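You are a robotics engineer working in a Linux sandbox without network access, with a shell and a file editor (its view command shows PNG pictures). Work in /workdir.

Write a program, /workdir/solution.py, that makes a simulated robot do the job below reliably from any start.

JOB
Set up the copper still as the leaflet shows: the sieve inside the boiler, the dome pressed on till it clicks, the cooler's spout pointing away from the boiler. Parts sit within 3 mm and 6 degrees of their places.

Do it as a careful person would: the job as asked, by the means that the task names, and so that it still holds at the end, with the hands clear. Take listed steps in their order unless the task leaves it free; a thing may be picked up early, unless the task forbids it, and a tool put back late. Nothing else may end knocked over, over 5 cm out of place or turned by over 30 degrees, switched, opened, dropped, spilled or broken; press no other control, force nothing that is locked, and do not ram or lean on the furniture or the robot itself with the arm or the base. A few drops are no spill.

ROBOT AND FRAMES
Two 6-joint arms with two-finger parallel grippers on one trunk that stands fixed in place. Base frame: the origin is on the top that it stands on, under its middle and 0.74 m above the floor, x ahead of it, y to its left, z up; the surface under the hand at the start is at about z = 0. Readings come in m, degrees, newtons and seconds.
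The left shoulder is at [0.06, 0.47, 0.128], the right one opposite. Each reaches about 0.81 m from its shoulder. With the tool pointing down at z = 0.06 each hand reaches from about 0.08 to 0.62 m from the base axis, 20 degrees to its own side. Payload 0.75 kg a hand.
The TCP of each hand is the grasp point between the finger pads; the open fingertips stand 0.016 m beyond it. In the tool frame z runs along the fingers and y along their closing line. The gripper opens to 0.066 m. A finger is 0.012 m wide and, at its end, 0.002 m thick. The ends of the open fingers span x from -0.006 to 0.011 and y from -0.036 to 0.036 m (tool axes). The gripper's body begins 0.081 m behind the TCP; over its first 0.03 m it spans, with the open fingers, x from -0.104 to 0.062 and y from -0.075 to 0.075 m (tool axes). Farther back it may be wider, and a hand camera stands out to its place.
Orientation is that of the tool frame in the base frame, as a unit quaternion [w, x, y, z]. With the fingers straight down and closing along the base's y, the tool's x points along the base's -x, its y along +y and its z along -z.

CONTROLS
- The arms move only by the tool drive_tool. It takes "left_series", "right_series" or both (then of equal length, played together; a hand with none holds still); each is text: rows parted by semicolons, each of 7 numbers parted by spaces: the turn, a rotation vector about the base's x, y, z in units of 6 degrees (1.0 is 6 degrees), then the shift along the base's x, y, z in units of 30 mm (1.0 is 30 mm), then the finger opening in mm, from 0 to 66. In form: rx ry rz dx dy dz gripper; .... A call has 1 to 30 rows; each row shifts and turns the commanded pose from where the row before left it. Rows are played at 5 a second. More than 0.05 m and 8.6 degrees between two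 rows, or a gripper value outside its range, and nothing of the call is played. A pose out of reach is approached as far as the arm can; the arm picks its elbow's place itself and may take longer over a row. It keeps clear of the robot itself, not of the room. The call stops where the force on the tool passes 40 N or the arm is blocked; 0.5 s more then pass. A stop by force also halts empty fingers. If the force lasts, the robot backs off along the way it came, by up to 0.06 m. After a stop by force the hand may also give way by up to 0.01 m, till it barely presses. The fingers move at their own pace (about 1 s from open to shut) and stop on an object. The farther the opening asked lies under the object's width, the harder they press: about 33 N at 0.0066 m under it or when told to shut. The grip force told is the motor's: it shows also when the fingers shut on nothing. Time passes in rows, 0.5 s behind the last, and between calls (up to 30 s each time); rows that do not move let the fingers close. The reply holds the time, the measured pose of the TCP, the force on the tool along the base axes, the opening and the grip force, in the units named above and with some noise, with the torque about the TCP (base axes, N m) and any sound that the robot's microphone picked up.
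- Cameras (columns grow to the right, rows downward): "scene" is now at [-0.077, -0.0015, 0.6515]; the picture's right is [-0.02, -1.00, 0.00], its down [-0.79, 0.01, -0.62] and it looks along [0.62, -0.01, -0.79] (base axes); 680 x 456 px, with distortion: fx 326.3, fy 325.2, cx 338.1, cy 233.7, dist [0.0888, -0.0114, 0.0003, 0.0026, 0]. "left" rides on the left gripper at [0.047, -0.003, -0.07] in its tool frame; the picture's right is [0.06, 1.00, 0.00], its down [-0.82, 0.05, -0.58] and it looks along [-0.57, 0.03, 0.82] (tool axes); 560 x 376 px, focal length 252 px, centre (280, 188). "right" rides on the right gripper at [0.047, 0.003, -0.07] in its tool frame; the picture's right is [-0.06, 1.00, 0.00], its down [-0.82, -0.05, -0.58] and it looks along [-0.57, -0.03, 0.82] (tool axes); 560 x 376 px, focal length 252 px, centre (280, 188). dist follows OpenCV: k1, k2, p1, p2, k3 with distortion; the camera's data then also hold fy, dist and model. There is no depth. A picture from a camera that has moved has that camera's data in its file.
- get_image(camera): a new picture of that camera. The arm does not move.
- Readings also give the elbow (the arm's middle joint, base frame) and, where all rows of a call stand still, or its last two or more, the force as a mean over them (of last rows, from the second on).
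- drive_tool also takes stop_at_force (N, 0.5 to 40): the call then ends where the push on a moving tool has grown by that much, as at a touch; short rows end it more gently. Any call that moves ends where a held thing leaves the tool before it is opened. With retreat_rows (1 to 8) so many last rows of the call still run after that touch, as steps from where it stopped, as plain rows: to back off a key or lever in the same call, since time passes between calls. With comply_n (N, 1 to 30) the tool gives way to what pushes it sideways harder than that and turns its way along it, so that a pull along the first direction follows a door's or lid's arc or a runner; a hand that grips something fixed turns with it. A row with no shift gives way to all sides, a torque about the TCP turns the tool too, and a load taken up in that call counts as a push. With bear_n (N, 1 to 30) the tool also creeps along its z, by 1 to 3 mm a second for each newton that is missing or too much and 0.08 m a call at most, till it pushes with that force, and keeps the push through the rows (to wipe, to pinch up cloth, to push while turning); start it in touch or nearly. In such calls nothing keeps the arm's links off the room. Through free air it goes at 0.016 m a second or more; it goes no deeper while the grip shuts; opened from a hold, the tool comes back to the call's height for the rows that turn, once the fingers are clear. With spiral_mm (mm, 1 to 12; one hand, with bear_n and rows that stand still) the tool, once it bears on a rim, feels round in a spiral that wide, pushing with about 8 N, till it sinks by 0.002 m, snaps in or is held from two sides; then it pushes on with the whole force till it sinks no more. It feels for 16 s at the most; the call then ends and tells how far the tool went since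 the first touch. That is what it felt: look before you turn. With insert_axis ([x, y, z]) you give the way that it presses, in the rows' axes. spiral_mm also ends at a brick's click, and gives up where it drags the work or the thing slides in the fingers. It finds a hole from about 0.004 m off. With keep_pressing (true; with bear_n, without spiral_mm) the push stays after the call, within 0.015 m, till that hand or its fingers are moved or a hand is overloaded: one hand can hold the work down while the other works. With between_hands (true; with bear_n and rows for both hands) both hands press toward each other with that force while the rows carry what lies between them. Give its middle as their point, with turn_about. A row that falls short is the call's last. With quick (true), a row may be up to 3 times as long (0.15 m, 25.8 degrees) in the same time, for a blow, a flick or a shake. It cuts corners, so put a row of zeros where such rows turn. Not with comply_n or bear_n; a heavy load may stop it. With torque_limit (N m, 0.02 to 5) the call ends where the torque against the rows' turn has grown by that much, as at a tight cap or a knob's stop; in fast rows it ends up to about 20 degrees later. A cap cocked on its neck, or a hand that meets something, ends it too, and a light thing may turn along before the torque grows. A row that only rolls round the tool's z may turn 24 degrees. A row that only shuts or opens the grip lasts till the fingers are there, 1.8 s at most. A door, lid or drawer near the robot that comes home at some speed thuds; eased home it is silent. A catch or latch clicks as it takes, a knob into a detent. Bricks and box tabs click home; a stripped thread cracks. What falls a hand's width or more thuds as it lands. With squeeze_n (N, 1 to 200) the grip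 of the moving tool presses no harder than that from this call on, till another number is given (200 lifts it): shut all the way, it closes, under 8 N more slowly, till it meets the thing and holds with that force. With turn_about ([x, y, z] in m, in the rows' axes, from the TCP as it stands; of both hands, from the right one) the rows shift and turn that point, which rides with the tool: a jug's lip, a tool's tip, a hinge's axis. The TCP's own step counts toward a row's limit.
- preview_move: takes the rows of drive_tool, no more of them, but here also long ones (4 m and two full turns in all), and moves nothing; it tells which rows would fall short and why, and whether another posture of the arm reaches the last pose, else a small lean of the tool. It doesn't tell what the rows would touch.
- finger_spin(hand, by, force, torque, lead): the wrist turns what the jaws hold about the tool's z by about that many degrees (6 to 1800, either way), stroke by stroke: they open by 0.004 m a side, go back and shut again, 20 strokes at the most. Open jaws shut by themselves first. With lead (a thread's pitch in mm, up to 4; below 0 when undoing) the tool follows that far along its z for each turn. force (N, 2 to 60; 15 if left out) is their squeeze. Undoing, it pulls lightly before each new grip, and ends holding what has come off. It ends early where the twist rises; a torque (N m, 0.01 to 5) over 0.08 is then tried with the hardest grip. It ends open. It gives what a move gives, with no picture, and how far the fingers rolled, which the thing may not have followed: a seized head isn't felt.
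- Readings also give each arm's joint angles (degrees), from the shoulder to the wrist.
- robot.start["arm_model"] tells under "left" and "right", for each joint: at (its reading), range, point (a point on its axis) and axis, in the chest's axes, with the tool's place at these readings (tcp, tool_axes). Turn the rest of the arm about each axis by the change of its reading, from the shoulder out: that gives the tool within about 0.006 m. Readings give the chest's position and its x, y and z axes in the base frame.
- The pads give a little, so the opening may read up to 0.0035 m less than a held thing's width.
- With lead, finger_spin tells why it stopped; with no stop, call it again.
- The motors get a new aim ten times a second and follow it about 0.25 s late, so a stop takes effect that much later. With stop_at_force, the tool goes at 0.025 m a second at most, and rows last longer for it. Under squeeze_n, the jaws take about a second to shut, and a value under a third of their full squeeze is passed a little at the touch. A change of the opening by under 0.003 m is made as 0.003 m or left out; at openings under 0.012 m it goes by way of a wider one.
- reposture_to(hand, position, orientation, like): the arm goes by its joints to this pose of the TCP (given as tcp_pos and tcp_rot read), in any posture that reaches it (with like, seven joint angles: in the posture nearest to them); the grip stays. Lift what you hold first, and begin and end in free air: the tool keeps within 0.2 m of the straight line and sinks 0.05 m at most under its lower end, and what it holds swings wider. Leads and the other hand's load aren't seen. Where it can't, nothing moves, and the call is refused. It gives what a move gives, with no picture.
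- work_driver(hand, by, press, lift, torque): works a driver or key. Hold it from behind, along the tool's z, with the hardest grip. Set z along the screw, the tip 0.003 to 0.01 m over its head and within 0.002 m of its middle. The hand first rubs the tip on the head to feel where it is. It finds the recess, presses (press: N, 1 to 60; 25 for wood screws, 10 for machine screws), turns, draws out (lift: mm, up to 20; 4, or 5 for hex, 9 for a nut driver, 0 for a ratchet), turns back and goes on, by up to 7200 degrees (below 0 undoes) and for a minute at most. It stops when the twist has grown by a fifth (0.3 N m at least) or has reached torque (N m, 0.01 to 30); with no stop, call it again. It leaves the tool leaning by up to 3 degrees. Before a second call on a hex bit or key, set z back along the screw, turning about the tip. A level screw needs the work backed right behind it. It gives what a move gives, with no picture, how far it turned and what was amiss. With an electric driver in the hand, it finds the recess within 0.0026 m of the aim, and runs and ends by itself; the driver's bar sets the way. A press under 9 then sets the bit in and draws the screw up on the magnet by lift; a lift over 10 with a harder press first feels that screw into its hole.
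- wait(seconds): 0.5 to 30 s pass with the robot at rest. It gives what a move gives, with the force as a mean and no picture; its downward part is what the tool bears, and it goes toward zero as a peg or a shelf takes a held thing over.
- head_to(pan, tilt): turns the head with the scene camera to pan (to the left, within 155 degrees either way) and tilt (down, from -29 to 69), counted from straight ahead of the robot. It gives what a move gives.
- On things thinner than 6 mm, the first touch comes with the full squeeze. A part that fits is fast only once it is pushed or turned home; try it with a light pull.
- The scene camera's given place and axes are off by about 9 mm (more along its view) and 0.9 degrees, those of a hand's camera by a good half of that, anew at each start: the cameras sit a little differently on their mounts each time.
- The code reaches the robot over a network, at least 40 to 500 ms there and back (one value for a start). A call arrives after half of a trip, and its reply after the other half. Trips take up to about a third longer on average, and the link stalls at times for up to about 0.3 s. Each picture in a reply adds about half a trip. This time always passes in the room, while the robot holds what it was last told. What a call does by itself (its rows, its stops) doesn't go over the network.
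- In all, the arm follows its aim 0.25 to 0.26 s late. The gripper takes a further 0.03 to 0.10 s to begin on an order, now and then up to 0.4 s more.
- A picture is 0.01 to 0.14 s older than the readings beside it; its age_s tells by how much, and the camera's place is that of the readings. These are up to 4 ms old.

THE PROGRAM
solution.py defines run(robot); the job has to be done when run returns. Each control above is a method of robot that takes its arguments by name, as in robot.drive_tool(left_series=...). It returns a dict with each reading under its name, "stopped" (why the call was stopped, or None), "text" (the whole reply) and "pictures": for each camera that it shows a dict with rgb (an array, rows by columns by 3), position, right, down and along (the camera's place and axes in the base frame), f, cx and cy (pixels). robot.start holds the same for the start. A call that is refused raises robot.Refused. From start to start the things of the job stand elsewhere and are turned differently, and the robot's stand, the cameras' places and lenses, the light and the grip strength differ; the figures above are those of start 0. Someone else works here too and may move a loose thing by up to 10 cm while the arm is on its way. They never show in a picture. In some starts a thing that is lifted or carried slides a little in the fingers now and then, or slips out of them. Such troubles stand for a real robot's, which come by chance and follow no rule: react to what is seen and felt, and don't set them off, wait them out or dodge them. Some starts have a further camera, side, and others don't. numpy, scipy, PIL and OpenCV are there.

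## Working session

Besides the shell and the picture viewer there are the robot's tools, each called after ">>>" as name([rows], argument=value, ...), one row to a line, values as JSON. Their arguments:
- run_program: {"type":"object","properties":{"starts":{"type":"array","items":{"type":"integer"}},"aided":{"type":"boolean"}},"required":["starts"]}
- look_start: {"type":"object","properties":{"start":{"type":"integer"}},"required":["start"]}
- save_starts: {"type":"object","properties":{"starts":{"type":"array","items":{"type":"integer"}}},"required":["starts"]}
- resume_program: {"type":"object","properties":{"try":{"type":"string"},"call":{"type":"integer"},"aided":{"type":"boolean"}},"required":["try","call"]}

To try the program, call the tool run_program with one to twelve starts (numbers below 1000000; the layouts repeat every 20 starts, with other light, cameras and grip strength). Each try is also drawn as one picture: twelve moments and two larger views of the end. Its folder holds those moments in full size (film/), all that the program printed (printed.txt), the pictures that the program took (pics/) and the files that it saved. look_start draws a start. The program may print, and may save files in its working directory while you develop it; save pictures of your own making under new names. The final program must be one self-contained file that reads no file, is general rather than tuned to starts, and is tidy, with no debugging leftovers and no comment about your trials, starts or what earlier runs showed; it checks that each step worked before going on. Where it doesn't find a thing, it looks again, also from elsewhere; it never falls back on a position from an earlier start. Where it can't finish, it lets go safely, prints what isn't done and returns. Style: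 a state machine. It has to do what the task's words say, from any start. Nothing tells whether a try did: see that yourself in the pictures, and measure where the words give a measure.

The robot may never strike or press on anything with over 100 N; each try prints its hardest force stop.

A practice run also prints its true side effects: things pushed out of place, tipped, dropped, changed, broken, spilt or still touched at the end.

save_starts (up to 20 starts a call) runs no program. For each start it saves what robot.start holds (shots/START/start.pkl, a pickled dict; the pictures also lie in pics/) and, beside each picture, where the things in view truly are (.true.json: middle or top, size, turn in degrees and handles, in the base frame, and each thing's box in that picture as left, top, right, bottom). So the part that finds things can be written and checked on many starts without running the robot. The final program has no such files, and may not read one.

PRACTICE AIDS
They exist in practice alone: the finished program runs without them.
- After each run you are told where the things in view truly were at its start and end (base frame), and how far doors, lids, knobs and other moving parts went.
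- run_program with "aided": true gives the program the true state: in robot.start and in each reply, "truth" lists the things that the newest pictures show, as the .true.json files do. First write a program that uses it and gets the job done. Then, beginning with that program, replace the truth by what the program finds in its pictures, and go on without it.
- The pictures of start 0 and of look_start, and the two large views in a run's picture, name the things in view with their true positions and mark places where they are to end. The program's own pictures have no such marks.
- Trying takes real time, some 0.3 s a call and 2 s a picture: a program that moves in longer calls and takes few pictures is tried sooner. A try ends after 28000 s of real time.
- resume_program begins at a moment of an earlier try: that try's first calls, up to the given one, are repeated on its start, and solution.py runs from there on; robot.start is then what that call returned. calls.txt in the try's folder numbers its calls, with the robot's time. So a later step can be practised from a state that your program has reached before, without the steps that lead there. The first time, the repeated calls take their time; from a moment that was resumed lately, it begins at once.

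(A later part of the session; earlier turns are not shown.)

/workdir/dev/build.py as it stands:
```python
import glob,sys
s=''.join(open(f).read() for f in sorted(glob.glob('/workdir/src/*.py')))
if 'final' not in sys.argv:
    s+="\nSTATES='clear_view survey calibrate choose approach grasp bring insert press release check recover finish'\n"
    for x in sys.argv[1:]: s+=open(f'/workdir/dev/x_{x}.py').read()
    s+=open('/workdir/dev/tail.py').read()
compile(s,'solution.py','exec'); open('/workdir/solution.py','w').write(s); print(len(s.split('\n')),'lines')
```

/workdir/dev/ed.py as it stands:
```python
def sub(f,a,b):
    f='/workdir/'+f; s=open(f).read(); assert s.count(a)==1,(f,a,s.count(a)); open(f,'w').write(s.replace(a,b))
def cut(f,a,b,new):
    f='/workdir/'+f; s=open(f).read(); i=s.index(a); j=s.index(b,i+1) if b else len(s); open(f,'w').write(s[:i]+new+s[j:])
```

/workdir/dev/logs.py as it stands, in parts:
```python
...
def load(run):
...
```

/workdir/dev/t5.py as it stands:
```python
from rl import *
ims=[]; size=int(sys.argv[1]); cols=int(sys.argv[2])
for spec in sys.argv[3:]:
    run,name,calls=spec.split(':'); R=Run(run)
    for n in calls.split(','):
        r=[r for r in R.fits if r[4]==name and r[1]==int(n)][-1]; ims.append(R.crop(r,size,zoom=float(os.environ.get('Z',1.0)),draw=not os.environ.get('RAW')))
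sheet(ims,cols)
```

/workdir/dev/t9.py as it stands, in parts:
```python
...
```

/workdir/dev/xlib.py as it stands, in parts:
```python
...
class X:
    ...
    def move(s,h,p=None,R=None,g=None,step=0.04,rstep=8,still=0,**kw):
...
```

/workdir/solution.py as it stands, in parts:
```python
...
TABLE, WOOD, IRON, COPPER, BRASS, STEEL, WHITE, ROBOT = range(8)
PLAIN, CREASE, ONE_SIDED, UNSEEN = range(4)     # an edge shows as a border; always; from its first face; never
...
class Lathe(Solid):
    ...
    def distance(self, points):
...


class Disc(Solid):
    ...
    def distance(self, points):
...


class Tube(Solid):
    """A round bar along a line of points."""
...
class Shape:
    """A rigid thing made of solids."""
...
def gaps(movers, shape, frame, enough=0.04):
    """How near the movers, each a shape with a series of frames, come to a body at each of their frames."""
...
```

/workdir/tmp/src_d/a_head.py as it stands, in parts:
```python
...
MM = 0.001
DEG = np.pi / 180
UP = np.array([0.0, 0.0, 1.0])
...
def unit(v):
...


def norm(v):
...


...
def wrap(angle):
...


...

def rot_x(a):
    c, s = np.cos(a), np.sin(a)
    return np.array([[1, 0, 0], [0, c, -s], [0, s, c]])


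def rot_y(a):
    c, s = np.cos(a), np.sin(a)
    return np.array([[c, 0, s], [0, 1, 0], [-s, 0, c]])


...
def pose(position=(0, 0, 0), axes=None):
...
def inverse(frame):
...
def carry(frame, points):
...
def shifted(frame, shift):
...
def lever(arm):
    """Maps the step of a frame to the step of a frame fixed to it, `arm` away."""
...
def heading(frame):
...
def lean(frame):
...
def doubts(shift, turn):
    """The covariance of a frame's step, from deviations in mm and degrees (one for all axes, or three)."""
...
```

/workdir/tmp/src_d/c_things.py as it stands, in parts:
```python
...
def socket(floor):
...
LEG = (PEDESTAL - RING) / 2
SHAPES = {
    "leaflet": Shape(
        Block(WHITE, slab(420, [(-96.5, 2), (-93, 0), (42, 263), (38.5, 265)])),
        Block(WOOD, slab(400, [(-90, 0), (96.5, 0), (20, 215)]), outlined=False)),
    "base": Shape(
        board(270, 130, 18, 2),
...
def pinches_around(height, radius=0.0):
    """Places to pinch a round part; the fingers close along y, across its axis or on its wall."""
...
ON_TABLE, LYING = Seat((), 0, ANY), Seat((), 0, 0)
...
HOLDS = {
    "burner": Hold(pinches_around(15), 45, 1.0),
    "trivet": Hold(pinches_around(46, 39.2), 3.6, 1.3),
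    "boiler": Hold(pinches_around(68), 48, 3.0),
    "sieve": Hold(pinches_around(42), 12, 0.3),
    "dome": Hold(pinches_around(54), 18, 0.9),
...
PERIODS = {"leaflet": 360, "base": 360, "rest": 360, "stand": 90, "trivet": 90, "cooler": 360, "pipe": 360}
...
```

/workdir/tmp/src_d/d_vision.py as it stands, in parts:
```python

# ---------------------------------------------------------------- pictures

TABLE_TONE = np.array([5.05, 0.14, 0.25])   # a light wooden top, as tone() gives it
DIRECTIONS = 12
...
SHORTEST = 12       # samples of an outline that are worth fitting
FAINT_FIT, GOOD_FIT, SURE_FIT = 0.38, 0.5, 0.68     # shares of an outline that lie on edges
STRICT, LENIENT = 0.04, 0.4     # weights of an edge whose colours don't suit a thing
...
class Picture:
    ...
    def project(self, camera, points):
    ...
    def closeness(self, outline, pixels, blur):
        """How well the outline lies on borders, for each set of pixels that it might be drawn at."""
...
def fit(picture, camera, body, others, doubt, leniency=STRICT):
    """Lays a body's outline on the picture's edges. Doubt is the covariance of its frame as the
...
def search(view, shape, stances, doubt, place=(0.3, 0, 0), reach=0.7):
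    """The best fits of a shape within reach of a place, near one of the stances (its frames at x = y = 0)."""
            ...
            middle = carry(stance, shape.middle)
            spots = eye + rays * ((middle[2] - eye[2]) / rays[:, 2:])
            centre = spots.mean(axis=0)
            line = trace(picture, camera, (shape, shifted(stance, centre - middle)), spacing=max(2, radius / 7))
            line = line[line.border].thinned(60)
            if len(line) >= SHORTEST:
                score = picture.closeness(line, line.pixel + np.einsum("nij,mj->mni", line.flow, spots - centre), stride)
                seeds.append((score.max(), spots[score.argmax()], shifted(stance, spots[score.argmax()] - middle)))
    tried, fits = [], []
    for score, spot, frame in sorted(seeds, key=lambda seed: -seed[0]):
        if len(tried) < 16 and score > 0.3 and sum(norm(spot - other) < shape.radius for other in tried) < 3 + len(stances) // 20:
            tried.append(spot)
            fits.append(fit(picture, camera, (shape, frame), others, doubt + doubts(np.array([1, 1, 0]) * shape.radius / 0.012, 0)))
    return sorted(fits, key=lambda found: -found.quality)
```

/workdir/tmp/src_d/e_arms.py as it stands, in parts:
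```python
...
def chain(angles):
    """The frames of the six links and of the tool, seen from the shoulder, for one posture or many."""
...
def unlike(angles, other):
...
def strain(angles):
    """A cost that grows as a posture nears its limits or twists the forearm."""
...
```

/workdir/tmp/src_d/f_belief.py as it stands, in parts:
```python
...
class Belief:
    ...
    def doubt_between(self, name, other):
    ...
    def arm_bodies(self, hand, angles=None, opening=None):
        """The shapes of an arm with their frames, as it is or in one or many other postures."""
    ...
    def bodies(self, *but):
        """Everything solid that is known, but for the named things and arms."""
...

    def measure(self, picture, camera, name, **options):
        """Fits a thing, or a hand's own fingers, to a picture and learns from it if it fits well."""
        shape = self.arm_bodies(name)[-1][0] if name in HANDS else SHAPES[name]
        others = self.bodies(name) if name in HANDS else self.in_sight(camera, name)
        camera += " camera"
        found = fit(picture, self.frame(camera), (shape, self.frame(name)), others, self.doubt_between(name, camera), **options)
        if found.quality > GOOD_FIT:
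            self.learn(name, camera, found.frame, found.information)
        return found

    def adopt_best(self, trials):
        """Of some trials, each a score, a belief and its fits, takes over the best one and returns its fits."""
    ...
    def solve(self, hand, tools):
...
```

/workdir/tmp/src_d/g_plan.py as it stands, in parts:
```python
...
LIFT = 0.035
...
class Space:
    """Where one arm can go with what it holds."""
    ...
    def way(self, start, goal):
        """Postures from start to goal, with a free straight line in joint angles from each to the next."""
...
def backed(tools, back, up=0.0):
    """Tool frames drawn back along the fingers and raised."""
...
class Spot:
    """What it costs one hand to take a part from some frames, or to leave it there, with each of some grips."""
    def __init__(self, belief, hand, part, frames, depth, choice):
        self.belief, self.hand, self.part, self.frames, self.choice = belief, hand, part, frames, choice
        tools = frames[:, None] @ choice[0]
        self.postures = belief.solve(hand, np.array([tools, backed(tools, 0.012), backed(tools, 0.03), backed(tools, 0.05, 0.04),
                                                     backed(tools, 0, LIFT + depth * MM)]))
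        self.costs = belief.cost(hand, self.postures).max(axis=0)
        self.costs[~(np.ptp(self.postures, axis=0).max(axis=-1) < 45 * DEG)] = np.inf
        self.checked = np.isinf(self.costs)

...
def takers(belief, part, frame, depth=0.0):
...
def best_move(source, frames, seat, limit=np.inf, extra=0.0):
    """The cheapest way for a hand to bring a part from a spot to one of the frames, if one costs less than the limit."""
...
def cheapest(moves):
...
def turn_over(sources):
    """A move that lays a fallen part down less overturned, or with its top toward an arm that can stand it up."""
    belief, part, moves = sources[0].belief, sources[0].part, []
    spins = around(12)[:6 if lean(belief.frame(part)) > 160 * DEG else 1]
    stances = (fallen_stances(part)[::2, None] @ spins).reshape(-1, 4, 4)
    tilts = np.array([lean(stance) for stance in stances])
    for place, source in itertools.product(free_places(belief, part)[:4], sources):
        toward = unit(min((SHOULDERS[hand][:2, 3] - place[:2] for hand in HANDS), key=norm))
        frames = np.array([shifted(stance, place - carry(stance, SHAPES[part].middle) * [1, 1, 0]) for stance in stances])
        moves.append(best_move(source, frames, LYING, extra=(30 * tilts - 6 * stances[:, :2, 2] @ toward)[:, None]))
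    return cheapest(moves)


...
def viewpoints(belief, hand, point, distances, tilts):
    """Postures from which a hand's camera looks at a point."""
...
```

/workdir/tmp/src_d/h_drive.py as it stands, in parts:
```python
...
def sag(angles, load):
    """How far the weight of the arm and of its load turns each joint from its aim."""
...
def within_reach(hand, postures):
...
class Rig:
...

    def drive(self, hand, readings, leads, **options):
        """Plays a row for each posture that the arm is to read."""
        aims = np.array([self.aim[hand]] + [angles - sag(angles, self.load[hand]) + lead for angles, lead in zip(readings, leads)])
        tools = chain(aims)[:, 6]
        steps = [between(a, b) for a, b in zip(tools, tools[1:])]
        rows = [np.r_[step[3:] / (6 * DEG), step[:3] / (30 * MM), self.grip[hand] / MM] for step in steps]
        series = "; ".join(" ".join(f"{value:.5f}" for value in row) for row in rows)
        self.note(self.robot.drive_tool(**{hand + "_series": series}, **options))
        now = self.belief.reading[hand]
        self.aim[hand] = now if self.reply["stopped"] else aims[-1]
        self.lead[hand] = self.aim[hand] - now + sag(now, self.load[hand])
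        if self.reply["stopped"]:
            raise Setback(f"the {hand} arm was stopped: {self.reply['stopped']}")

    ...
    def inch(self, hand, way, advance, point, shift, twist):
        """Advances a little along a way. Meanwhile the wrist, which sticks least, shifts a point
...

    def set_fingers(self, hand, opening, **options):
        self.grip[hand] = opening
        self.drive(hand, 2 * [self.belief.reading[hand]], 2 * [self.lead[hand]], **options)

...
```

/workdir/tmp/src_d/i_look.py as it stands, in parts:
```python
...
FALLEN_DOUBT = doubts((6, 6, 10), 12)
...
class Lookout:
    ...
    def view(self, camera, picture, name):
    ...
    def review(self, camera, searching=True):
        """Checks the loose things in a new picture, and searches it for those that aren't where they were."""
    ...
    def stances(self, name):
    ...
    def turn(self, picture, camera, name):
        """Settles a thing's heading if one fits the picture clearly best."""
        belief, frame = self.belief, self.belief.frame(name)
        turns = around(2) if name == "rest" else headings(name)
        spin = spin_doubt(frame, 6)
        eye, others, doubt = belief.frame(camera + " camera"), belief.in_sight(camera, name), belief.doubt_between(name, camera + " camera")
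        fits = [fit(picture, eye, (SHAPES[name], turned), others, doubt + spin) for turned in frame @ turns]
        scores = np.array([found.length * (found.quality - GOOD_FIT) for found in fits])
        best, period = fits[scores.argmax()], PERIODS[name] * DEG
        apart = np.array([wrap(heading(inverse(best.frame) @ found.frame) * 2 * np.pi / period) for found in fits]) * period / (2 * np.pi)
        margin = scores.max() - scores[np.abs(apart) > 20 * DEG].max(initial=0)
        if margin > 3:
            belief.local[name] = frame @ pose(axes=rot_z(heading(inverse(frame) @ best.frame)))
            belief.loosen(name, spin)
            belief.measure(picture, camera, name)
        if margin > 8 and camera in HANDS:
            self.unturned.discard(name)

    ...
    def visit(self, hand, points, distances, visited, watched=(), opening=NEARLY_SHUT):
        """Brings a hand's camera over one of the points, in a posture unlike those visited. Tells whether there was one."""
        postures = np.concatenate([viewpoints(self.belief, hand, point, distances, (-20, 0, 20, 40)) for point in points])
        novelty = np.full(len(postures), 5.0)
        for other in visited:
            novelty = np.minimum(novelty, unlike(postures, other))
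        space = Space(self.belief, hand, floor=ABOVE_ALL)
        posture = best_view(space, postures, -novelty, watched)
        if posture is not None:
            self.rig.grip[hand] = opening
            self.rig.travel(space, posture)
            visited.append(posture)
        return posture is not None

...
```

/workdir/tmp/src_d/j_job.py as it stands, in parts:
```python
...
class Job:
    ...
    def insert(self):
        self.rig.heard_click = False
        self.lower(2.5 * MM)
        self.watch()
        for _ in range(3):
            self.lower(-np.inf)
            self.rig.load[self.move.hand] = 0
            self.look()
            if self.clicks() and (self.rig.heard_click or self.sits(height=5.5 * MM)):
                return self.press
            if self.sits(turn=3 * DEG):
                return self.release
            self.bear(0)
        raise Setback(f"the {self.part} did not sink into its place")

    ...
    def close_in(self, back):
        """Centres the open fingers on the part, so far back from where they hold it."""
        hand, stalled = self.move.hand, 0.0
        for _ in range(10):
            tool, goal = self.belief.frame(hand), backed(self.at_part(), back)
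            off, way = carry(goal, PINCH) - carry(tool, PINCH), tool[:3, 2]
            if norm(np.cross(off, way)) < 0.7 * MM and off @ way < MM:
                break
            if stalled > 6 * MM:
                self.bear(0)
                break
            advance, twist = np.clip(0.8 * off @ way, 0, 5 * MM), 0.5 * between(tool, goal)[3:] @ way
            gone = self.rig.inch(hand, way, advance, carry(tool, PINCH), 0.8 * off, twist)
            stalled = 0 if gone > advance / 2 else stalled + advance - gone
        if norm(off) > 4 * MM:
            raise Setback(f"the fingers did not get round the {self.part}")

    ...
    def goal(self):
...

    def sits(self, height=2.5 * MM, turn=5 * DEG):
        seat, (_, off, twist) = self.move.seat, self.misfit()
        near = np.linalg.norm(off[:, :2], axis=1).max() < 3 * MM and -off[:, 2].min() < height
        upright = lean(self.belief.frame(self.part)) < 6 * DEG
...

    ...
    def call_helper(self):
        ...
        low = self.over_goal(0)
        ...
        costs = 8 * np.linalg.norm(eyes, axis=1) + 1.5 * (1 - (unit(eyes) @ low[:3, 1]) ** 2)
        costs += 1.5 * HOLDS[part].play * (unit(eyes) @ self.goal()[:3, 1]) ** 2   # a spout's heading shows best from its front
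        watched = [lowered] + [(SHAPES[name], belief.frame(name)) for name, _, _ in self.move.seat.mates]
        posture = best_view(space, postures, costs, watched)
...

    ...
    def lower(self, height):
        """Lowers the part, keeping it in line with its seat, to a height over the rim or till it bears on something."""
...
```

```bash
cd /workdir; awk '/== approach cooler/,/== approach pipe/' runs/017_start113/printed.txt | grep -E 'fit cooler|tw|Setback|est c|approach' | sed -E 's/(left|right) joints allow.*\]//; s/  */ /g; s/t[0-9]+ . n5 go.*miss/miss/; s/gap[^ ]* //' | cut -c1-140 | tail -n +6 | head -70
```

```text
 fit cooler r#379 q0.88x360 m0.5 d[-0.39 -0.67 -0.08 -0.1 -0.14 0.02] sz4.2
 est cooler [ 74.36 -282.73 36.73] lean0.6 in base [ 370.99 -120.57 37.92 0.52 0.32 111.63] truth None
 fit cooler r#383 q0.89x357 m0.1 l#384 q0.84x131 m3.6 d[ 0.43 0.58 -0.43 0.34 -0.02 0.89] sz5.8
 fit cooler r#386 q0.89x355 m0.6 l#387 q0.72x164 m2.1 d[-0.15 0.07 -0.03 0.09 0.07 -0.31] sz6.9
 #388 miss[0.3 0.11 0.01] F[0.3, 3.0, -0.3] off[ -0.53 -0.18 -13.21] tw0.1 lean0.3 
 #389 miss[-0.01 -0.65 -0.53] F[0.0, 1.6, -0.7] off[ -0.06 0.96 -10.73] tw0.1 lean0.2 
 fit cooler r#390 q0.88x358 m0.6 l#391 q0.77x171 m2.8 d[ 0.18 -0.05 -0.32 -0.1 -0.12 -0.12] sz7.6
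 #392 miss[ 0.09 -0.33 -0.56] F[-0.8, -2.0, -2.4] off[ -0.2 0.81 -10. ] tw-0.2 lean0.1 
 #393 miss[-0.23 -0.13 -0.56] F[-1.8, -3.8, -3.4] off[ 0.24 0.76 -9.51] tw-0.1 lean0.2 
 #394 miss[ 0.2 0.2 -0.12] F[-1.0, -1.9, -2.6] off[-0.1 0.13 -9.41] tw0.2 lean0.1 
 #395 miss[ 0.45 1.17 -1.12] F[1.6, 2.9, -0.5] off[-0.7 -1.73 -6.3 ] tw0.1 lean0.4 
 #396 miss[ 0.06 -0.25 -0.18] F[1.5, 2.7, -0.7] off[-0.62 -0.82 -4.1 ] tw-0.0 lean0.3 
 #397 miss[-0.16 -0.16 0.61] F[1.8, 2.5, 0.1] off[-0.32 -0.57 -2.72] tw-0.0 lean0.2 
 #398 miss[0.19 0.07 1.7 ] F[-0.8, -0.9, -0.8] off[-0.53 -0.73 -2.42] tw-0.1 lean0.3 
 #399 miss[-0.27 -0.68 0.8 ] F[-0.7, -2.2, -1.7] off[-0.17 0.18 -1.23] tw-0.1 lean0.2 
 #400 miss[0.09 1.07 1.6 ] F[1.1, 2.1, 4.5] off[-0.3 -1.27 -0.82] tw0.4 lean0.4 
 #401 miss[-0.04 0.18 2.02] F[1.7, 2.6, 6.9] off[-0.38 -1.83 -0.82] tw0.2 lean0.7 
 fit cooler r#402 q0.89x358 m1.0 l#403 q0.76x160 m1.5 d[ 0.3 -1.03 0.16 -0.66 -0.08 -2.45] sz8.0
 #404 t817 r n4 go[0. 0. 0.] miss[-0.31 -1.01 0. ] F[0.0, -0.6, -0.6] off[-0.14 0.71 -0.99] tw2.4 lean0.2 
 #405 miss[-0.19 0.56 2. ] F[0.6, 0.5, 2.4] off[ 0.08 -0.14 -0.99] tw1.3 lean0.2 
 #406 miss[-0.44 0.18 2.11] F[1.1, 1.2, 5.1] off[ 0.61 -0.44 -1.11] tw0.2 lean0.3 
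 fit cooler r#407 q0.90x355 m0.5 l#408 q0.71x163 m1.6 d[ 0.18 -0.38 0.08 -0.27 -0.18 1.24] sz8.5
 #409 t823 r n4 go[0. 0. 0.] miss[-0. -0.1 -0.01] F[0.6, 1.5, -0.4] off[ 0.38 0.14 -1.11] tw-1.1 lean0.3 
 #410 miss[ 0.24 -0.22 1.9 ] F[-0.4, -1.3, 1.0] off[ 0.25 0.41 -1.03] tw-0.6 lean0.2 
 #411 miss[-0.03 0.14 2. ] F[1.4, 2.8, 7.7] off[ 0.27 0.2 -1.02] tw-0.2 lean0.2 
 fit cooler r#412 q0.89x355 m0.1 l#413 q0.73x170 m1.2 d[ 0.17 0. 0.03 0.02 -0.13 0.5 ] sz8.5
 #414 t829 r n4 go[0. 0. 0.] miss[0.01 0.01 0.11] F[1.8, 5.6, 4.6] off[ 0.11 0.13 -1.12] tw-0.2 lean0.3 
 est cooler [196.5 2.38 62.62] lean0.3 in base [85.12 -0.1 63.12 0.13 -0.08 0.19] truth None
Setback: the cooler did not sink into its place
 fit cooler r#421 q0.90x355 m0.5 l#422 q0.74x166 m3.0 d[-0.12 1.03 -0.27 0.73 -0.02 -4.65] sz8.6
 fit cooler r#424 q0.89x354 m0.6 l#425 q0.70x172 m3.8 d[-0.07 0.38 -0.29 0.23 0.05 -1.53] sz9.2
 #426 miss[ 0.67 0.42 -0.45] F[-1.3, -2.0, -2.0] off[ -0.42 0.64 -14.63] tw0.2 lean0.6 
 #427 miss[1.17 0.26 1.25] F[-0.2, -1.5, -1.9] off[ -1.9 -0.05 -13.92] tw0.4 lean0.8 
 #428 miss[-0.27 1.44 0.76] F[1.7, 1.3, 0.3] off[ -0.2 -2.04 -12.86] tw0.2 lean1.1 
 #429 miss[-0.31 0.25 0.07] F[1.2, 1.4, -0.2] off[ 0.26 -1.27 -10.86] tw0.1 lean1.0 
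 fit cooler r#430 q0.90x356 m0.9 l#431 q0.71x201 m1.9 d[ 0.1 -0.34 0.02 -0.2 0.06 -0.87] sz9.1
 #432 miss[ 0.92 -0.39 -1.54] F[0.4, 1.8, -0.6] off[-1.25 0.25 -9.31] tw0.8 lean0.7 
 #433 miss[-0.8 -1.3 -1.61] F[-1.4, -2.7, -2.8] off[ 0.61 2. -7.86] tw0.1 lean0.5 
 #434 miss[0.63 0.94 0.46] F[0.7, 2.7, -0.6] off[-0.49 -0.26 -6.33] tw-0.1 lean1.0 
 #435 miss[ 0.11 -0.11 0.51] F[0.4, 1.1, -0.9] off[-0.57 -0.1 -4.84] tw0.3 lean0.9 
 #436 miss[-0.4 -0.02 0.3 ] F[-0.4, -1.3, -1.0] off[-0.16 0.01 -3.15] tw0.0 lean0.9 
 #437 miss[-0.1 -0.02 1.5 ] F[0.3, -1.0, -1.3] off[ 0. -0.05 -2.65] tw-0.2 lean0.9 
 #438 miss[0.29 0.86 1.31] F[-0.2, 0.7, 0.2] off[-0.36 -1.21 -1.95] tw0.2 lean1.1 
 #439 miss[-0.14 0.65 1.01] F[0.3, 2.0, 3.8] off[-0.03 -2.17 -0.97] tw0.2 lean1.4 
 fit cooler r#440 q0.89x358 m1.3 l#441 q0.67x179 m1.2 d[ 0.52 -1.46 0.11 -1.06 -0.51 3.44] sz8.0
 #442 t876 r n4 go[0. 0. 0.] miss[-0.2 -0.6 -0.21] F[0.9, 1.5, -0.1] off[-0.02 0.25 -0.89] tw-3.1 lean0.3 
 #443 miss[-0.03 0.11 1.99] F[0.8, 2.1, 7.4] off[ 0.2 -0.12 -0.9 ] tw-1.5 lean0.1 
 #444 miss[-0.17 0.25 1.91] F[0.1, 1.4, 8.7] off[ 0.3 -0.56 -0.81] tw-0.6 lean0.0 
 fit cooler r#445 q0.89x351 m0.3 l#446 q0.67x184 m0.9 d[ 0.38 -0.11 0.11 -0.07 -0.25 -0.71] sz8.0
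 #447 t882 r n4 go[0. 0. 0.] miss[ 0. -0.01 -0.01] F[0.6, 2.8, 3.6] off[-0.07 -0.69 -0.98] tw-0.0 lean0.2 
 #448 miss[-0.4 -0.81 2. ] F[2.0, 3.5, 7.7] off[ 0.51 0.44 -1. ] tw-0.0 lean0.3 
 #449 miss[0.09 0.28 1.91] F[0.8, 2.0, 9.2] off[ 0.51 -0.35 -0.9 ] tw0.2 lean0.1 
 fit cooler r#450 q0.89x353 m0.2 l#451 q0.69x184 m1.4 d[ 0.35 -0.15 0.06 -0.1 -0.22 -0.03] sz8.6
 #452 t888 r n4 go[0. 0. 0.] miss[-0.39 -0.3 0.29] F[-1.2, -2.6, -1.0] off[ 0.63 0.21 -1.3 ] tw0.2 lean0.3 
 est cooler [196. 1.95 62.77] lean0.3 in base [85.21 -0.63 63.3 0.1 -0.25 -0.22] truth None
Setback: the cooler did not sink into its place
 fit cooler r#460 q0.89x357 m0.8 l#461 q0.77x213 m2.6 d[-0.38 0.46 -0.4 0.4 0.24 -3.23] sz0.4
 fit cooler r#463 q0.89x354 m0.5 l#464 q0.77x239 m3.5 d[-0.24 -0.13 -0.02 0.11 0.23 0.77] sz0.4
 #465 miss[-0.32 0.17 -1.01] F[0.4, 1.6, 0.1] off[ 0.26 -0.45 -17.75] tw-0.7 lean0.6 
 #466 miss[ 0.46 -0.82 -0.86] F[-1.3, -1.8, -1.4] off[ -0.39 0.99 -14.87] tw-0.1 lean0.3 
 #467 miss[ 0.04 0.39 -0.59] F[0.1, 0.5, -0.4] off[ -0.06 0.13 -12.38] tw-0.4 lean0.5 
 #468 miss[ 0.52 1.01 -1.61] F[0.9, 2.0, 0.0] off[-0.77 -1.45 -8.77] tw-0.1 lean0.5 
 fit cooler r#469 q0.89x356 m0.8 l#470 q0.73x263 m2.1 d[ 0.13 0.05 -0.05 -0.04 -0.14 -1.39] sz0.4
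 #471 miss[ 0.21 -0.93 -1.4 ] F[0.2, 1.1, -2.2] off[-0.61 0.72 -7.39] tw1.0 lean0.2 
 #472 miss[-0.32 -0.16 1.6 ] F[0.2, -0.5, -1.1] off[-0.15 0.85 -7.01] tw0.3 lean0.3 
 #473 miss[-0.3 -0.13 0.99] F[-1.1, -0.1, -1.1] off[ 0.29 0.94 -6.01] tw-0.0 lean0.4 
 #474 miss[ 0.09 0.24 -0.88] F[-1.8, -0.9, -2.4] off[ 0.14 0.49 -3.13] tw0.1 lean0.4 
 #475 miss[-0.1 0.17 1.29] F[-1.2, -0.4, -2.5] off[ 0.06 0.23 -2.41] tw-0.1 lean0.4 
 #476 miss[0.09 0.47 0.41] F[0.5, 2.9, 2.6] off[ 0.16 -0.44 -0.82] tw0.4 lean0.5 
 #477 miss[-0.09 0.01 1.9 ] F[1.2, 3.9, 8.1] off[ 0.13 -0.84 -0.71] tw0.1 lean0.7 
```

```bash
cd /workdir; for s in 101 106 107 110 113 117 119; do echo $s $(grep 'est cooler' runs/017_start$s/printed.txt | tail -2 | sed -E 's/.* ([-0-9.]+) *\] truth.*/\1/') $(awk '/== approach pipe/,0' runs/017_start$s/printed.txt | grep 'fit cooler' | sed -E 's/.* ([-0-9.]+) *\] sz.*/\1/' | tr '\n' ' '); done
```

```text
101 0.57 0.32 -0.06 0. 0.01 -0.01 -0.07 0.01 0. 0.01 0.01 0.
106 0.36 0.09 0.28 0.27 0.1 0.05 0.07 -0.12 -0.03 -0.03 -0.02 -0.01
107 1.8 1.4 -0.1 -0.11 -0.07 -0.06 -0.11
110 0.48 0.9 -0.11 -0.04 -0.01 0.02 0.02 0.03 0.03 0.03 0.02 0.02
113 -0.41 0.18 0.04 0.08 0.03 0.02 -0.01 0.06 0.02 0.02 0.02 0.02
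117 2.36 3.53 0.19 0.09 0.08 0.11 0.12 -0.02 -0. 0.01 0.01 0.01
119 -1.45 -1.51 -0.21 -0.17 -0.01 0.03 -0.16 0. 0.01 0.01 0. -0.
```

```bash
cd /workdir/dev; export OMP_NUM_THREADS=1 OPENBLAS_NUM_THREADS=1; Z=1.3 python t5.py 300 4 017_start113:cooler:386,391,431,470
```

```text
(no output)
```

View /workdir/tmp/a.png

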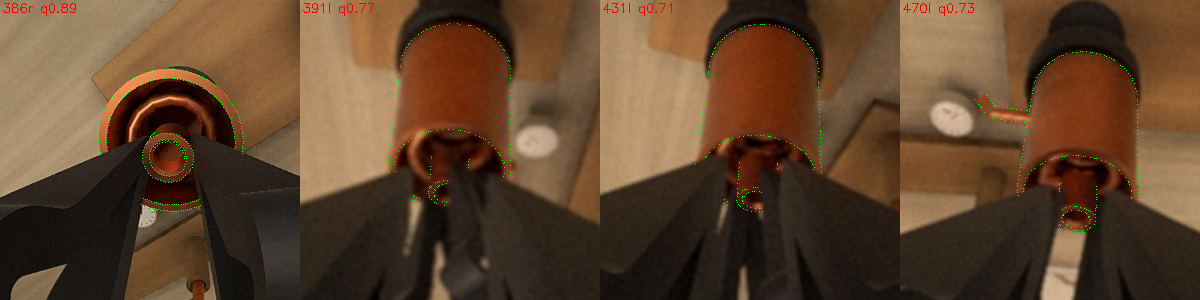

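```bash
cd /workdir/dev; cat > /tmp/e2.py <<'E'
import sys; sys.path.insert(0,'/workdir/dev')
from ed import *
sub('src/j_job.py','''        costs += 1.5 * HOLDS[part].play * (unit(eyes) @ self.goal()[:3, 1]) ** 2   # a spout's heading shows best from its front
''','''        costs -= 0.75 * HOLDS[part].play * unit(eyes) @ self.goal()[:3, 0]  # a spout's heading shows best from its front
''')
sub('src/j_job.py','        if norm(off) > 4 * MM:\n','        if max(norm(np.cross(off, way)), off @ way) > 4 * MM:\n')
sub('src/j_job.py','''        for _ in range(3):
            self.lower(-np.inf)''','''        for turn in (1.5, 1.5, 2, 2.5):
            self.lower(-np.inf)''')
sub('src/j_job.py','self.sits(turn=3 * DEG)','self.sits(turn=turn * DEG)')
sub('src/j_job.py','turn=5 * DEG):','turn=3.5 * DEG):')
E
python /tmp/e2.py; cd ..; for s in 101 106 107 110 113 117 119; do echo $s $(for p in burner trivet boiler sieve dome pipe thermometer; do grep "est $p" runs/017_start$s/printed.txt | tail -1 | sed -E "s/.*in base \[(.*)\] truth.*/\1/" | awk -v p=$p '{printf "%s(%.1f %.1f %.1f|%.0f) ",substr(p,1,2),$1+(p=="pipe"?-7.5:70),$2,$3,$6}'; done); done; grep -c "heard" runs/017_*/printed.txt; grep -h -o "heard[^;]*" runs/017_*/printed.txt | cut -c1-40 | sort | uniq -c; grep -h "fit \(trivet\|pipe\)" runs/017_*/printed.txt | sed -E 's/.*fit (\w+).*sz/\1 /' | sort | uniq -c
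```

```text
101 bu(-0.6 0.7 18.0|150) tr(0.8 0.2 18.0|90) bo(1.6 1.1 63.7|75) si(1.3 2.2 107.8|118) do(1.4 1.0 132.0|136) pi(0.3 0.3 132.9|-1) th(0.5 0.6 219.5|121)
106 bu(0.1 0.4 18.1|-120) tr(-0.3 0.4 18.1|0) bo(-1.6 -0.2 63.8|-32) si(-1.8 0.5 107.6|3) do(-1.6 0.1 131.6|-64) pi(-1.7 -0.1 133.1|0) th(-3.4 2.0 219.7|-78)
107 bu(-0.9 -1.1 19.3|90) tr(0.6 0.3 17.9|-90) bo(2.1 1.1 63.2|-165) si(3.6 0.8 106.7|22) do(1.0 1.6 131.5|67) pi(1.1 1.0 132.8|-1) th(1.5 2.2 219.1|-177)
110 bu(-0.4 -0.8 18.1|-151) tr(0.1 1.0 18.1|180) bo(0.9 1.5 63.5|-88) si(0.0 0.9 107.3|-163) do(-0.1 0.5 131.9|-93) pi(0.1 0.7 132.9|-0) th(-1.8 2.2 219.4|-74)
113 bu(-0.3 -0.4 18.2|58) tr(0.3 0.5 18.1|-180) bo(1.2 1.3 63.6|41) si(0.9 0.9 107.5|-48) do(0.5 0.8 131.9|83) pi(1.4 0.6 132.6|-1) th(2.9 0.4 219.2|47)
117 bu(-0.6 -0.4 18.2|-46) tr(-0.5 -0.2 17.8|-0) bo(-1.0 -1.5 63.3|-72) si(-1.6 -2.3 107.4|-98) do(-0.7 -0.7 131.2|-3) pi(-0.6 -1.0 132.8|1) th(-3.0 -2.1 219.0|4)
119 bu(-0.3 0.6 18.0|76) tr(-1.4 -0.6 18.2|90) bo(-0.6 0.3 63.5|74) si(-0.4 1.1 107.0|132) do(-1.2 -0.8 131.4|122) pi(-0.3 -1.8 132.5|1) th(0.6 -1.6 219.1|-151)
runs/017_start101/printed.txt:1
runs/017_start103/printed.txt:0
runs/017_start104/printed.txt:0
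runs/017_start106/printed.txt:1
runs/017_start107/printed.txt:1
runs/017_start110/printed.txt:1
runs/017_start113/printed.txt:1
runs/017_start117/printed.txt:1
runs/017_start119/printed.txt:1
      7 heard: snap
     37 pipe 0.1
     64 pipe 0.2
      4 pipe 0.3
    100 trivet 0.1
     59 trivet 0.2
```

```bash
cd /workdir; python dev/build.py final; awk 'length>120{n++} length>130{m++} END{print n,m}' solution.py; python - <<'E'
import ast,re,collections
s=open('solution.py').read(); t=ast.parse(s)
words=collections.Counter(re.findall(r'[A-Za-z_]\w*',s))
names=set()
for n in ast.walk(t):
    if isinstance(n,(ast.FunctionDef,ast.ClassDef)): names.add(n.name)
    if isinstance(n,ast.Name) and isinstance(n.ctx,ast.Store): names.add(n.id)
    if isinstance(n,ast.Attribute) and isinstance(n.ctx,ast.Store): names.add(n.attr)
    if isinstance(n,ast.alias): names.add(n.asname or n.name)
print([n for n in names if words[n]<2])
for f in ast.walk(t):
    if isinstance(f,ast.FunctionDef):
        st={n.id for n in ast.walk(f) if isinstance(n,ast.Name) and isinstance(n.ctx,ast.Store)}|{a.arg for a in f.args.args}
        ld={n.id for n in ast.walk(f) if isinstance(n,ast.Name) and isinstance(n.ctx,ast.Load)}
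        if st-ld-{'_','self'}: print(f.name,st-ld-{'_','self'})
E
grep -n '.\{121,\}' src/*.py | sed -E 's/^src\///; s/: +/: /'
```

```text
2072 lines
43 12
['rot_x', '__getitem__', '__len__']
hit {'eye'}
c_things.py:33: Lathe(IRON, [(0, 18), (23.5, 18), (14.3, 27), (14.3, 46), (32, 58), (32, 70), (30.4, 70), (29.6, 69), (29.6, 62),
c_things.py:46: Lathe(COPPER, [(0, 0), (34.6, 0), (41.9, 5.2), (46.4, 12.2), (49.2, 21.2), (48.8, 30.2), (45, 38.2), (38.4, 47.2),
c_things.py:47: (28.5, 54.2), (24.2, 56.9), (24.2, 76, CREASE), (21.3, 76, CREASE), (20.3, 75), (20.3, 60), (0, 60)])),
c_things.py:56: Lathe(COPPER, [(0, 0), (27, 0), (28.6, 1.8), (28.6, 70), (25.5, 70, CREASE), (25.5, 62), (8.9, 62), *socket(70)]),
c_things.py:65: Lathe(STEEL, [(0, 0), (2, 0), (2.5, 0.6), (2.5, 14), (6, 14), (6, 18), (15, 18), (15, 28, ONE_SIDED), (0, 28)])),
c_things.py:84: return np.concatenate([run, pose((-LEG * MM, 0, 0)) @ pinches_around(94), pose((LEG * MM, 0, 0)) @ pinches_around(29)])
d_vision.py:136: weight = ((peak > before) & (peak >= after)) * ramp(peak, 1.5, 4) * peak / (peak + 6) * (leniency + (1 - leniency) * alike)
d_vision.py:186: line.flow = (picture.project(camera, line.point[:, None] + 1e-5 * np.eye(3)) - line.pixel[:, None]).swapaxes(1, 2) / 1e-5
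d_vision.py:227: guesses = np.r_[best, np.repeat(best, 20, axis=0) + chance.normal(size=(300, 6)) * np.minimum(0.5, 0.6 * blur / sizes)]
d_vision.py:267: known = np.linalg.inv(doubt) + sum(found.information for other, found in fits.items() if other != k and found.quality > GOOD_FIT)
d_vision.py:301: score = picture.closeness(line, line.pixel + np.einsum("nij,mj->mni", line.flow, spots - centre), stride)
d_vision.py:305: if len(tried) < 16 and score > 0.3 and sum(norm(spot - other) < shape.radius for other in tried) < 3 + len(stances) // 20:
d_vision.py:307: fits.append(fit(picture, camera, (shape, frame), others, doubt + doubts(np.array([1, 1, 0]) * shape.radius / 0.012, 0)))
e_arms.py:23: 6: Shape(Tube(ROBOT, [(0, 0, -195), (0, 0, -120)], 35, False), Tube(ROBOT, [(0, -56, -96), (0, 56, -96)], 26, False),
e_arms.py:24: Tube(ROBOT, [(-30, 0, -120), (-78, 0, -100)], 30, False), Tube(ROBOT, [(20, 0, -100), (46, 0, -90)], 19, False)),
f_belief.py:72: result[:, self.slot[name]] = lever(point - carry(above, self.local[name][:3, 3])) @ np.kron(np.eye(2), above[:3, :3])
f_belief.py:142: found = fit(picture, self.frame(camera), (shape, self.frame(name)), others, self.doubt_between(name, camera), **options)
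f_belief.py:157: shown = sorted((name for name in names if lengths[name] >= SHORTEST), key=lambda name: -lengths[name] * (name != "leaflet"))
f_belief.py:164: return {name: found.quality for name, found in self.adopt_best(trials).items() if found.length > max(20, lengths[name] / 2)}
f_belief.py:184: return strain(postures) + sum(1.5 * np.exp(-(unlike(postures, other[hand]) / 0.5) ** 2) for other in self.shunned)
g_plan.py:86: return tools, 3 * np.arccos(np.clip(-tools[:, 2, 2], -1, 1)) ** 2 + 2 * tools[:, 2, 1] ** 2 + 600 * off_middle ** 2 + 3 * blinded
g_plan.py:114: self.postures = belief.solve(hand, np.array([tools, backed(tools, 0.012), backed(tools, 0.03), backed(tools, 0.05, 0.04),
g_plan.py:130: own = gaps([(shape, (back @ frames).reshape(-1, 4, 4)) for shape, frames in (palm, tips)], SHAPES[self.part], pose())
g_plan.py:143: spot = Spot(belief, belief.parent[part], part, belief.frame(part)[None], 0, (inverse(belief.local[part])[None], np.zeros(1)))
g_plan.py:149: """The cheapest way for a hand to bring a part from a spot to one of the frames, if one costs less than the limit."""
g_plan.py:191: room = np.min([shape.distance(carry(inverse(frame), spots + 0.02 * UP)) for shape, frame in belief.bodies(part)], axis=0)
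g_plan.py:217: frames = np.array([shifted(stance, place - carry(stance, SHAPES[part].middle) * [1, 1, 0]) for stance in stances])
g_plan.py:231: second = first and cheapest(best_move(source, goals, seat, limit - first.cost) for source in takers(belief, part, stop, halt.depth))
g_plan.py:268: seen = [share_seen(camera, body, [other for other in others if other[0] is not body[0]]) for body in watched]
h_drive.py:27: """The robot's controls. Every reading goes into the belief, and every move allows for the joints' sag and friction."""
h_drive.py:61: aims = np.array([self.aim[hand]] + [angles - sag(angles, self.load[hand]) + lead for angles, lead in zip(readings, leads)])
h_drive.py:89: """Drives with each aim ahead of its joint by the friction. What a joint then misses by is allowed for next time."""
i_look.py:119: eye, others, doubt = belief.frame(camera + " camera"), belief.in_sight(camera, name), belief.doubt_between(name, camera + " camera")
i_look.py:123: apart = np.array([wrap(heading(inverse(best.frame) @ found.frame) * 2 * np.pi / period) for found in fits]) * period / (2 * np.pi)
i_look.py:145: """Brings a hand's camera over one of the points, in a posture unlike those visited. Tells whether there was one."""
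i_look.py:146: postures = np.concatenate([viewpoints(self.belief, hand, point, distances, (-20, 0, 20, 40)) for point in points])
i_look.py:159: """Looks at the things from several postures of each arm, which tells how far the arms are from their readings."""
i_look.py:166: if self.visit(hand, points if k else [np.mean(points, axis=0)], (0.26, 0.33) if k else (0.35,), visited, (), opening):
i_look.py:167: records.append((hand, self.review(hand, searching=k > 1), dict(belief.reading), dict(belief.opening)))
i_look.py:203: frames += [found.frame for found in search(view, shape, pose(height * UP) @ self.stances(name), FALLEN_DOUBT, place, 0.15)[:5]]
j_job.py:261: space = Space(belief, other, extra=[lowered, *belief.arm_bodies(hand, within_reach(hand, belief.solve(hand, low)))])
j_job.py:266: costs -= 0.75 * HOLDS[part].play * unit(eyes) @ self.goal()[:3, 0]  # a spout's heading shows best from its front
j_job.py:297: gone = self.rig.inch(self.move.hand, -UP, advance, points.mean(axis=0), gain * off.mean(axis=0), -0.55 * twist)
```

```bash
cd /workdir/dev; cat > /tmp/e3.py <<'E'
import sys; sys.path.insert(0,'/workdir/dev')
from ed import *
cut('src/a_head.py','def rot_x','def rot_y','')
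f='src/c_things.py'
sub(f,'''(32, 70), (30.4, 70), (29.6, 69), (29.6, 62),
                     (0, 62)]''','''(32, 70), (30.4, 70), (29.6, 69),
                     (29.6, 62), (0, 62)]''')
sub(f,''' (45, 38.2), (38.4, 47.2),
                       (28.5, 54.2), (24.2, 56.9), (24.2, 76, CREASE), (21.3, 76, CREASE), (20.3, 75), (20.3, 60), (0, 60)])),''',''' (45, 38.2),
                       (38.4, 47.2), (28.5, 54.2), (24.2, 56.9), (24.2, 76, CREASE), (21.3, 76, CREASE), (20.3, 75),
                       (20.3, 60), (0, 60)])),''')
sub(f,'(25.5, 62), (8.9, 62), *socket(70)]),','(25.5, 62), (8.9, 62),\n                       *socket(70)]),')
sub(f,'(15, 18), (15, 28, ONE_SIDED), (0, 28)])),','(15, 18), (15, 28, ONE_SIDED),\n                      (0, 28)])),')
sub(f,'''    return np.concatenate([run, pose((-LEG * MM, 0, 0)) @ pinches_around(94), pose((LEG * MM, 0, 0)) @ pinches_around(29)])
''','''    legs = [pose((x * MM, 0, 0)) @ pinches_around(height) for x, height in ((-LEG, 94), (LEG, 29))]
    return np.concatenate([run, *legs])
''')
f='src/d_vision.py'
sub(f,'\n# ---------------------------------------------------------------- pictures','\n\n# ---------------------------------------------------------------- pictures')
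sub(f,' * peak / (peak + 6) * (leniency + (1 - leniency) * alike)',' * peak / (peak + 6)\n        weight = weight * (leniency + (1 - leniency) * alike)')
sub(f,'''    line.flow = (picture.project(camera, line.point[:, None] + 1e-5 * np.eye(3)) - line.pixel[:, None]).swapaxes(1, 2) / 1e-5
''','''    moved = picture.project(camera, line.point[:, None] + 1e-5 * np.eye(3))
    line.flow = (moved - line.pixel[:, None]).swapaxes(1, 2) / 1e-5
''')
sub(f,'''        guesses = np.r_[best, np.repeat(best, 20, axis=0) + chance.normal(size=(300, 6)) * np.minimum(0.5, 0.6 * blur / sizes)]
''','''        scatter = chance.normal(size=(300, 6)) * np.minimum(0.5, 0.6 * blur / sizes)
        guesses = np.r_[best, np.repeat(best, 20, axis=0) + scatter]
''')
sub(f,'''        known = np.linalg.inv(doubt) + sum(found.information for other, found in fits.items() if other != k and found.quality > GOOD_FIT)
''','''        good = [found for other, found in fits.items() if other != k and found.quality > GOOD_FIT]
        known = np.linalg.inv(doubt) + sum(found.information for found in good)
''')
sub(f,'''                score = picture.closeness(line, line.pixel + np.einsum("nij,mj->mni", line.flow, spots - centre), stride)
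''','''                drawn = line.pixel + np.einsum("nij,mj->mni", line.flow, spots - centre)
                score = picture.closeness(line, drawn, stride)
''')
cut(f,'    tried, fits = [], []','    return sorted(fits','''    tried, fits, doubt = [], [], doubt + doubts(np.array([1, 1, 0]) * shape.radius / 0.012, 0)
    for score, spot, frame in sorted(seeds, key=lambda seed: -seed[0]):
        nearby = sum(norm(spot - other) < shape.radius for other in tried)
        if len(tried) < 16 and score > 0.3 and nearby < 3 + len(stances) // 20:
            tried.append(spot)
            fits.append(fit(picture, camera, (shape, frame), others, doubt))
''')
f='src/e_arms.py'
cut(f,'    6: Shape(','}\n','''    6: Shape(Tube(ROBOT, [(0, 0, -195), (0, 0, -120)], 35, False),
             Tube(ROBOT, [(0, -56, -96), (0, 56, -96)], 26, False),
             Tube(ROBOT, [(-30, 0, -120), (-78, 0, -100)], 30, False),
             Tube(ROBOT, [(20, 0, -100), (46, 0, -90)], 19, False)),
''')
f='src/f_belief.py'
sub(f,'''            result[:, self.slot[name]] = lever(point - carry(above, self.local[name][:3, 3])) @ np.kron(np.eye(2), above[:3, :3])
''','''            origin = carry(above, self.local[name][:3, 3])
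            result[:, self.slot[name]] = lever(point - origin) @ np.kron(np.eye(2), above[:3, :3])
''')
sub(f,'''        found = fit(picture, self.frame(camera), (shape, self.frame(name)), others, self.doubt_between(name, camera), **options)
''','''        doubt = self.doubt_between(name, camera)
        found = fit(picture, self.frame(camera), (shape, self.frame(name)), others, doubt, leniency)
''')
sub(f,'camera, name, **options):','camera, name, leniency=STRICT):')
sub(f,'''        shown = sorted((name for name in names if lengths[name] >= SHORTEST), key=lambda name: -lengths[name] * (name != "leaflet"))
''','''        shown = [name for name in names if lengths[name] >= SHORTEST]
        shown.sort(key=lambda name: -lengths[name] * (name != "leaflet"))
''')
sub(f,'''        return {name: found.quality for name, found in self.adopt_best(trials).items() if found.length > max(20, lengths[name] / 2)}
''','''        fits = self.adopt_best(trials)
        return {name: found.quality for name, found in fits.items() if found.length > max(20, lengths[name] / 2)}
''')
sub(f,'''        return strain(postures) + sum(1.5 * np.exp(-(unlike(postures, other[hand]) / 0.5) ** 2) for other in self.shunned)
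''','''        alike = sum(np.exp(-(unlike(postures, other[hand]) / 0.5) ** 2) for other in self.shunned)
        return strain(postures) + 1.5 * alike
''')
f='src/g_plan.py'
sub(f,'''    return tools, 3 * np.arccos(np.clip(-tools[:, 2, 2], -1, 1)) ** 2 + 2''','''    slant = np.arccos(np.clip(-tools[:, 2, 2], -1, 1))
    return tools, 3 * slant ** 2 + 2''')
cut(f,'        self.postures = belief.solve(','        self.costs = belief.cost','''        stages = ((0, 0), (0.012, 0), (0.03, 0), (0.05, 0.04), (0, LIFT + depth * MM))
        self.postures = belief.solve(hand, np.array([backed(tools, *stage) for stage in stages]))
''')
sub(f,'''            own = gaps([(shape, (back @ frames).reshape(-1, 4, 4)) for shape, frames in (palm, tips)], SHAPES[self.part], pose())
''','''            movers = [(shape, (back @ frames).reshape(-1, 4, 4)) for shape, frames in (palm, tips)]
            own = gaps(movers, SHAPES[self.part], pose())
''')
sub(f,'''    spot = Spot(belief, belief.parent[part], part, belief.frame(part)[None], 0, (inverse(belief.local[part])[None], np.zeros(1)))
''','''    choice = inverse(belief.local[part])[None], np.zeros(1)
    spot = Spot(belief, belief.parent[part], part, belief.frame(part)[None], 0, choice)
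''')
sub(f,'to one of the frames, if one costs less than the limit."""','to one of the frames, if one is under the limit."""')
sub(f,'''    room = np.min([shape.distance(carry(inverse(frame), spots + 0.02 * UP)) for shape, frame in belief.bodies(part)], axis=0)
    room -= SHAPES[part].radius
''','''    distances = [shape.distance(carry(inverse(frame), spots + 0.02 * UP)) for shape, frame in belief.bodies(part)]
    room = np.min(distances, axis=0) - SHAPES[part].radius
''')
sub(f,'''        frames = np.array([shifted(stance, place - carry(stance, SHAPES[part].middle) * [1, 1, 0]) for stance in stances])
        moves.append(best_move(source, frames, LYING, extra=(30 * tilts - 6 * stances[:, :2, 2] @ toward)[:, None]))
''','''        extra = 30 * tilts - 6 * stances[:, :2, 2] @ toward
        moves.append(best_move(source, pose(place) @ stances, LYING, extra=extra[:, None]))
''')
sub(f,'''    tilts = np.array([lean(stance) for stance in stances])
''','''    stances = np.array([shifted(stance, carry(stance, SHAPES[part].middle) * [-1, -1, 0]) for stance in stances])
    tilts = np.array([lean(stance) for stance in stances])
''')
sub(f,'''cheapest(best_move(source, goals, seat, limit - first.cost) for source in takers(''','''cheapest(best_move(source, goals, seat, limit - first.cost)
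                                    for source in takers(''')
sub(f,'''if other[0] is not body[0]]) for body in watched]''','''if other[0] is not body[0]])
                    for body in watched]''')
f='src/h_drive.py'
sub(f,"and every move allows for the joints' sag and friction.","and every move allows for sag and friction.")
sub(f,'''        aims = np.array([self.aim[hand]] + [angles - sag(angles, self.load[hand]) + lead for angles, lead in zip(readings, leads)])
        tools = chain(aims)[:, 6]
''','''        aims = [angles - sag(angles, self.load[hand]) + lead for angles, lead in zip(readings, leads)]
        tools = chain([self.aim[hand], *aims])[:, 6]
''')
sub(f,'What a joint then misses by is allowed for next time.','A miss is allowed for next time.')
sub(f,'def drive(self, hand, readings, leads, **options):','def drive(self, hand, readings, leads):')
sub(f,'series}, **options))','series}))')
sub(f,'def set_fingers(self, hand, opening, **options):','def set_fingers(self, hand, opening):')
sub(f,'2 * [self.lead[hand]], **options)','2 * [self.lead[hand]])')
f='src/i_look.py'
cut(f,'        eye, others, doubt = belief.frame(camera','        margin = ','''        _, eye, others = self.view(camera, picture, name)
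        doubt = belief.doubt_between(name, camera + " camera") + spin
        fits = [fit(picture, eye, (SHAPES[name], turned), others, doubt) for turned in frame @ turns]
        scores = np.array([found.length * (found.quality - GOOD_FIT) for found in fits])
        best, folds = fits[scores.argmax()], 360 / PERIODS[name]
        apart = np.array([wrap(heading(inverse(best.frame) @ found.frame) * folds) / folds for found in fits])
''')
cut(f,'''        """Brings a hand's camera over one''','        novelty = np.full','''        """Brings a hand's camera over one of the points, in a posture unlike those visited, if there is one."""
        tilts = (-20, 0, 20, 40)
        postures = np.concatenate([viewpoints(self.belief, hand, point, distances, tilts) for point in points])
''')
sub(f,'which tells how far the arms are from their readings.','which tells how far it is from its readings.')
sub(f,'''                if self.visit(hand, points if k else [np.mean(points, axis=0)], (0.26, 0.33) if k else (0.35,), visited, (), opening):
                    records.append((hand, self.review(hand, searching=k > 1), dict(belief.reading), dict(belief.opening)))
''','''                targets = (points, (0.26, 0.33)) if k else ([np.mean(points, axis=0)], (0.35,))
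                if self.visit(hand, *targets, visited, (), opening):
                    picture = self.review(hand, searching=k > 1)
                    records.append((hand, picture, dict(belief.reading), dict(belief.opening)))
''')
sub(f,'''            frames += [found.frame for found in search(view, shape, pose(height * UP) @ self.stances(name), FALLEN_DOUBT, place, 0.15)[:5]]
''','''            stances = pose(height * UP) @ self.stances(name)
            frames += [found.frame for found in search(view, shape, stances, FALLEN_DOUBT, place, 0.15)[:5]]
''')
f='src/j_job.py'
sub(f,'''        space = Space(belief, other, extra=[lowered, *belief.arm_bodies(hand, within_reach(hand, belief.solve(hand, low)))])
''','''        arm = belief.arm_bodies(hand, within_reach(hand, belief.solve(hand, low)))
        space = Space(belief, other, extra=[lowered, *arm])
''')
sub(f,"# a spout's heading shows best from its front","# a spout is best aimed from its front")
sub(f,'''            gone = self.rig.inch(self.move.hand, -UP, advance, points.mean(axis=0), gain * off.mean(axis=0), -0.55 * twist)
''','''            point, shift = points.mean(axis=0), gain * off.mean(axis=0)
            gone = self.rig.inch(self.move.hand, -UP, advance, point, shift, -0.55 * twist)
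''')
for name,doc in dict(
    clear_view="Raises both arms and swings them out of the head camera's view.",
    survey="Brings the belief up to date; what isn't seen is looked for from other places.",
    choose="Takes up the leaflet's next step and plans a move for it.",
    approach="Brings the open fingers round the part, measuring it anew on the way.",
    grasp="Shuts the fingers, checks by their gap that they hold the part, and lifts it.",
    bring="Carries the part over its seat, where both hands' cameras measure it.",
    insert="Lowers the part till the cameras show it in its seat.",
    press="Pushes the dome down ever harder till the click is heard.",
    check="Makes sure that the part stayed in its place when it was let go.",
    recover="Takes the hand out of touch after a setback, with the part if it still has it.",
    finish="Sets down what is still held, clears the hands and tells what isn't done.").items():
    sub(f,f'    def {name}(self):\n',f'    def {name}(self):\n        """{doc}"""\n')
E
python /tmp/e3.py; cd ..; python dev/build.py final; grep -n '.\{121,\}' src/*.py; grep -n "rot_x" dev/*.py | head -3; python - <<'E'
import re
s=open('/workdir/solution.py').read()
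print([s[:m.start()].count('\n') for m in re.finditer(r'\n\n\n\n',s)], [s[:m.start()].count('\n') for m in re.finditer(r'[^\n]\n\n# ---',s)])
E
```

```text
2109 lines
[117] []
```

```bash
cd /workdir; python - <<'E'
s=open('src/a_head.py').read().rstrip('\n')+'\n'; open('src/a_head.py','w').write(s)
E
cd dev; export OMP_NUM_THREADS=1 OPENBLAS_NUM_THREADS=1; timeout 500 python t9.py 1 thermometer 2>&1 | tail -12 | cut -c1-200; cd ..; python dev/build.py drop
```

```text
thermometer lean90 ['.', 'X8F', '.', '.', '.', '.'] 2s
thermometer lean54 ['.', '.', '.', '.', '.', '.'] 3s
thermometer lean180 ['~.', '~.', '~.', '~~.', '~.', '~.'] 58s
2218 lines
```

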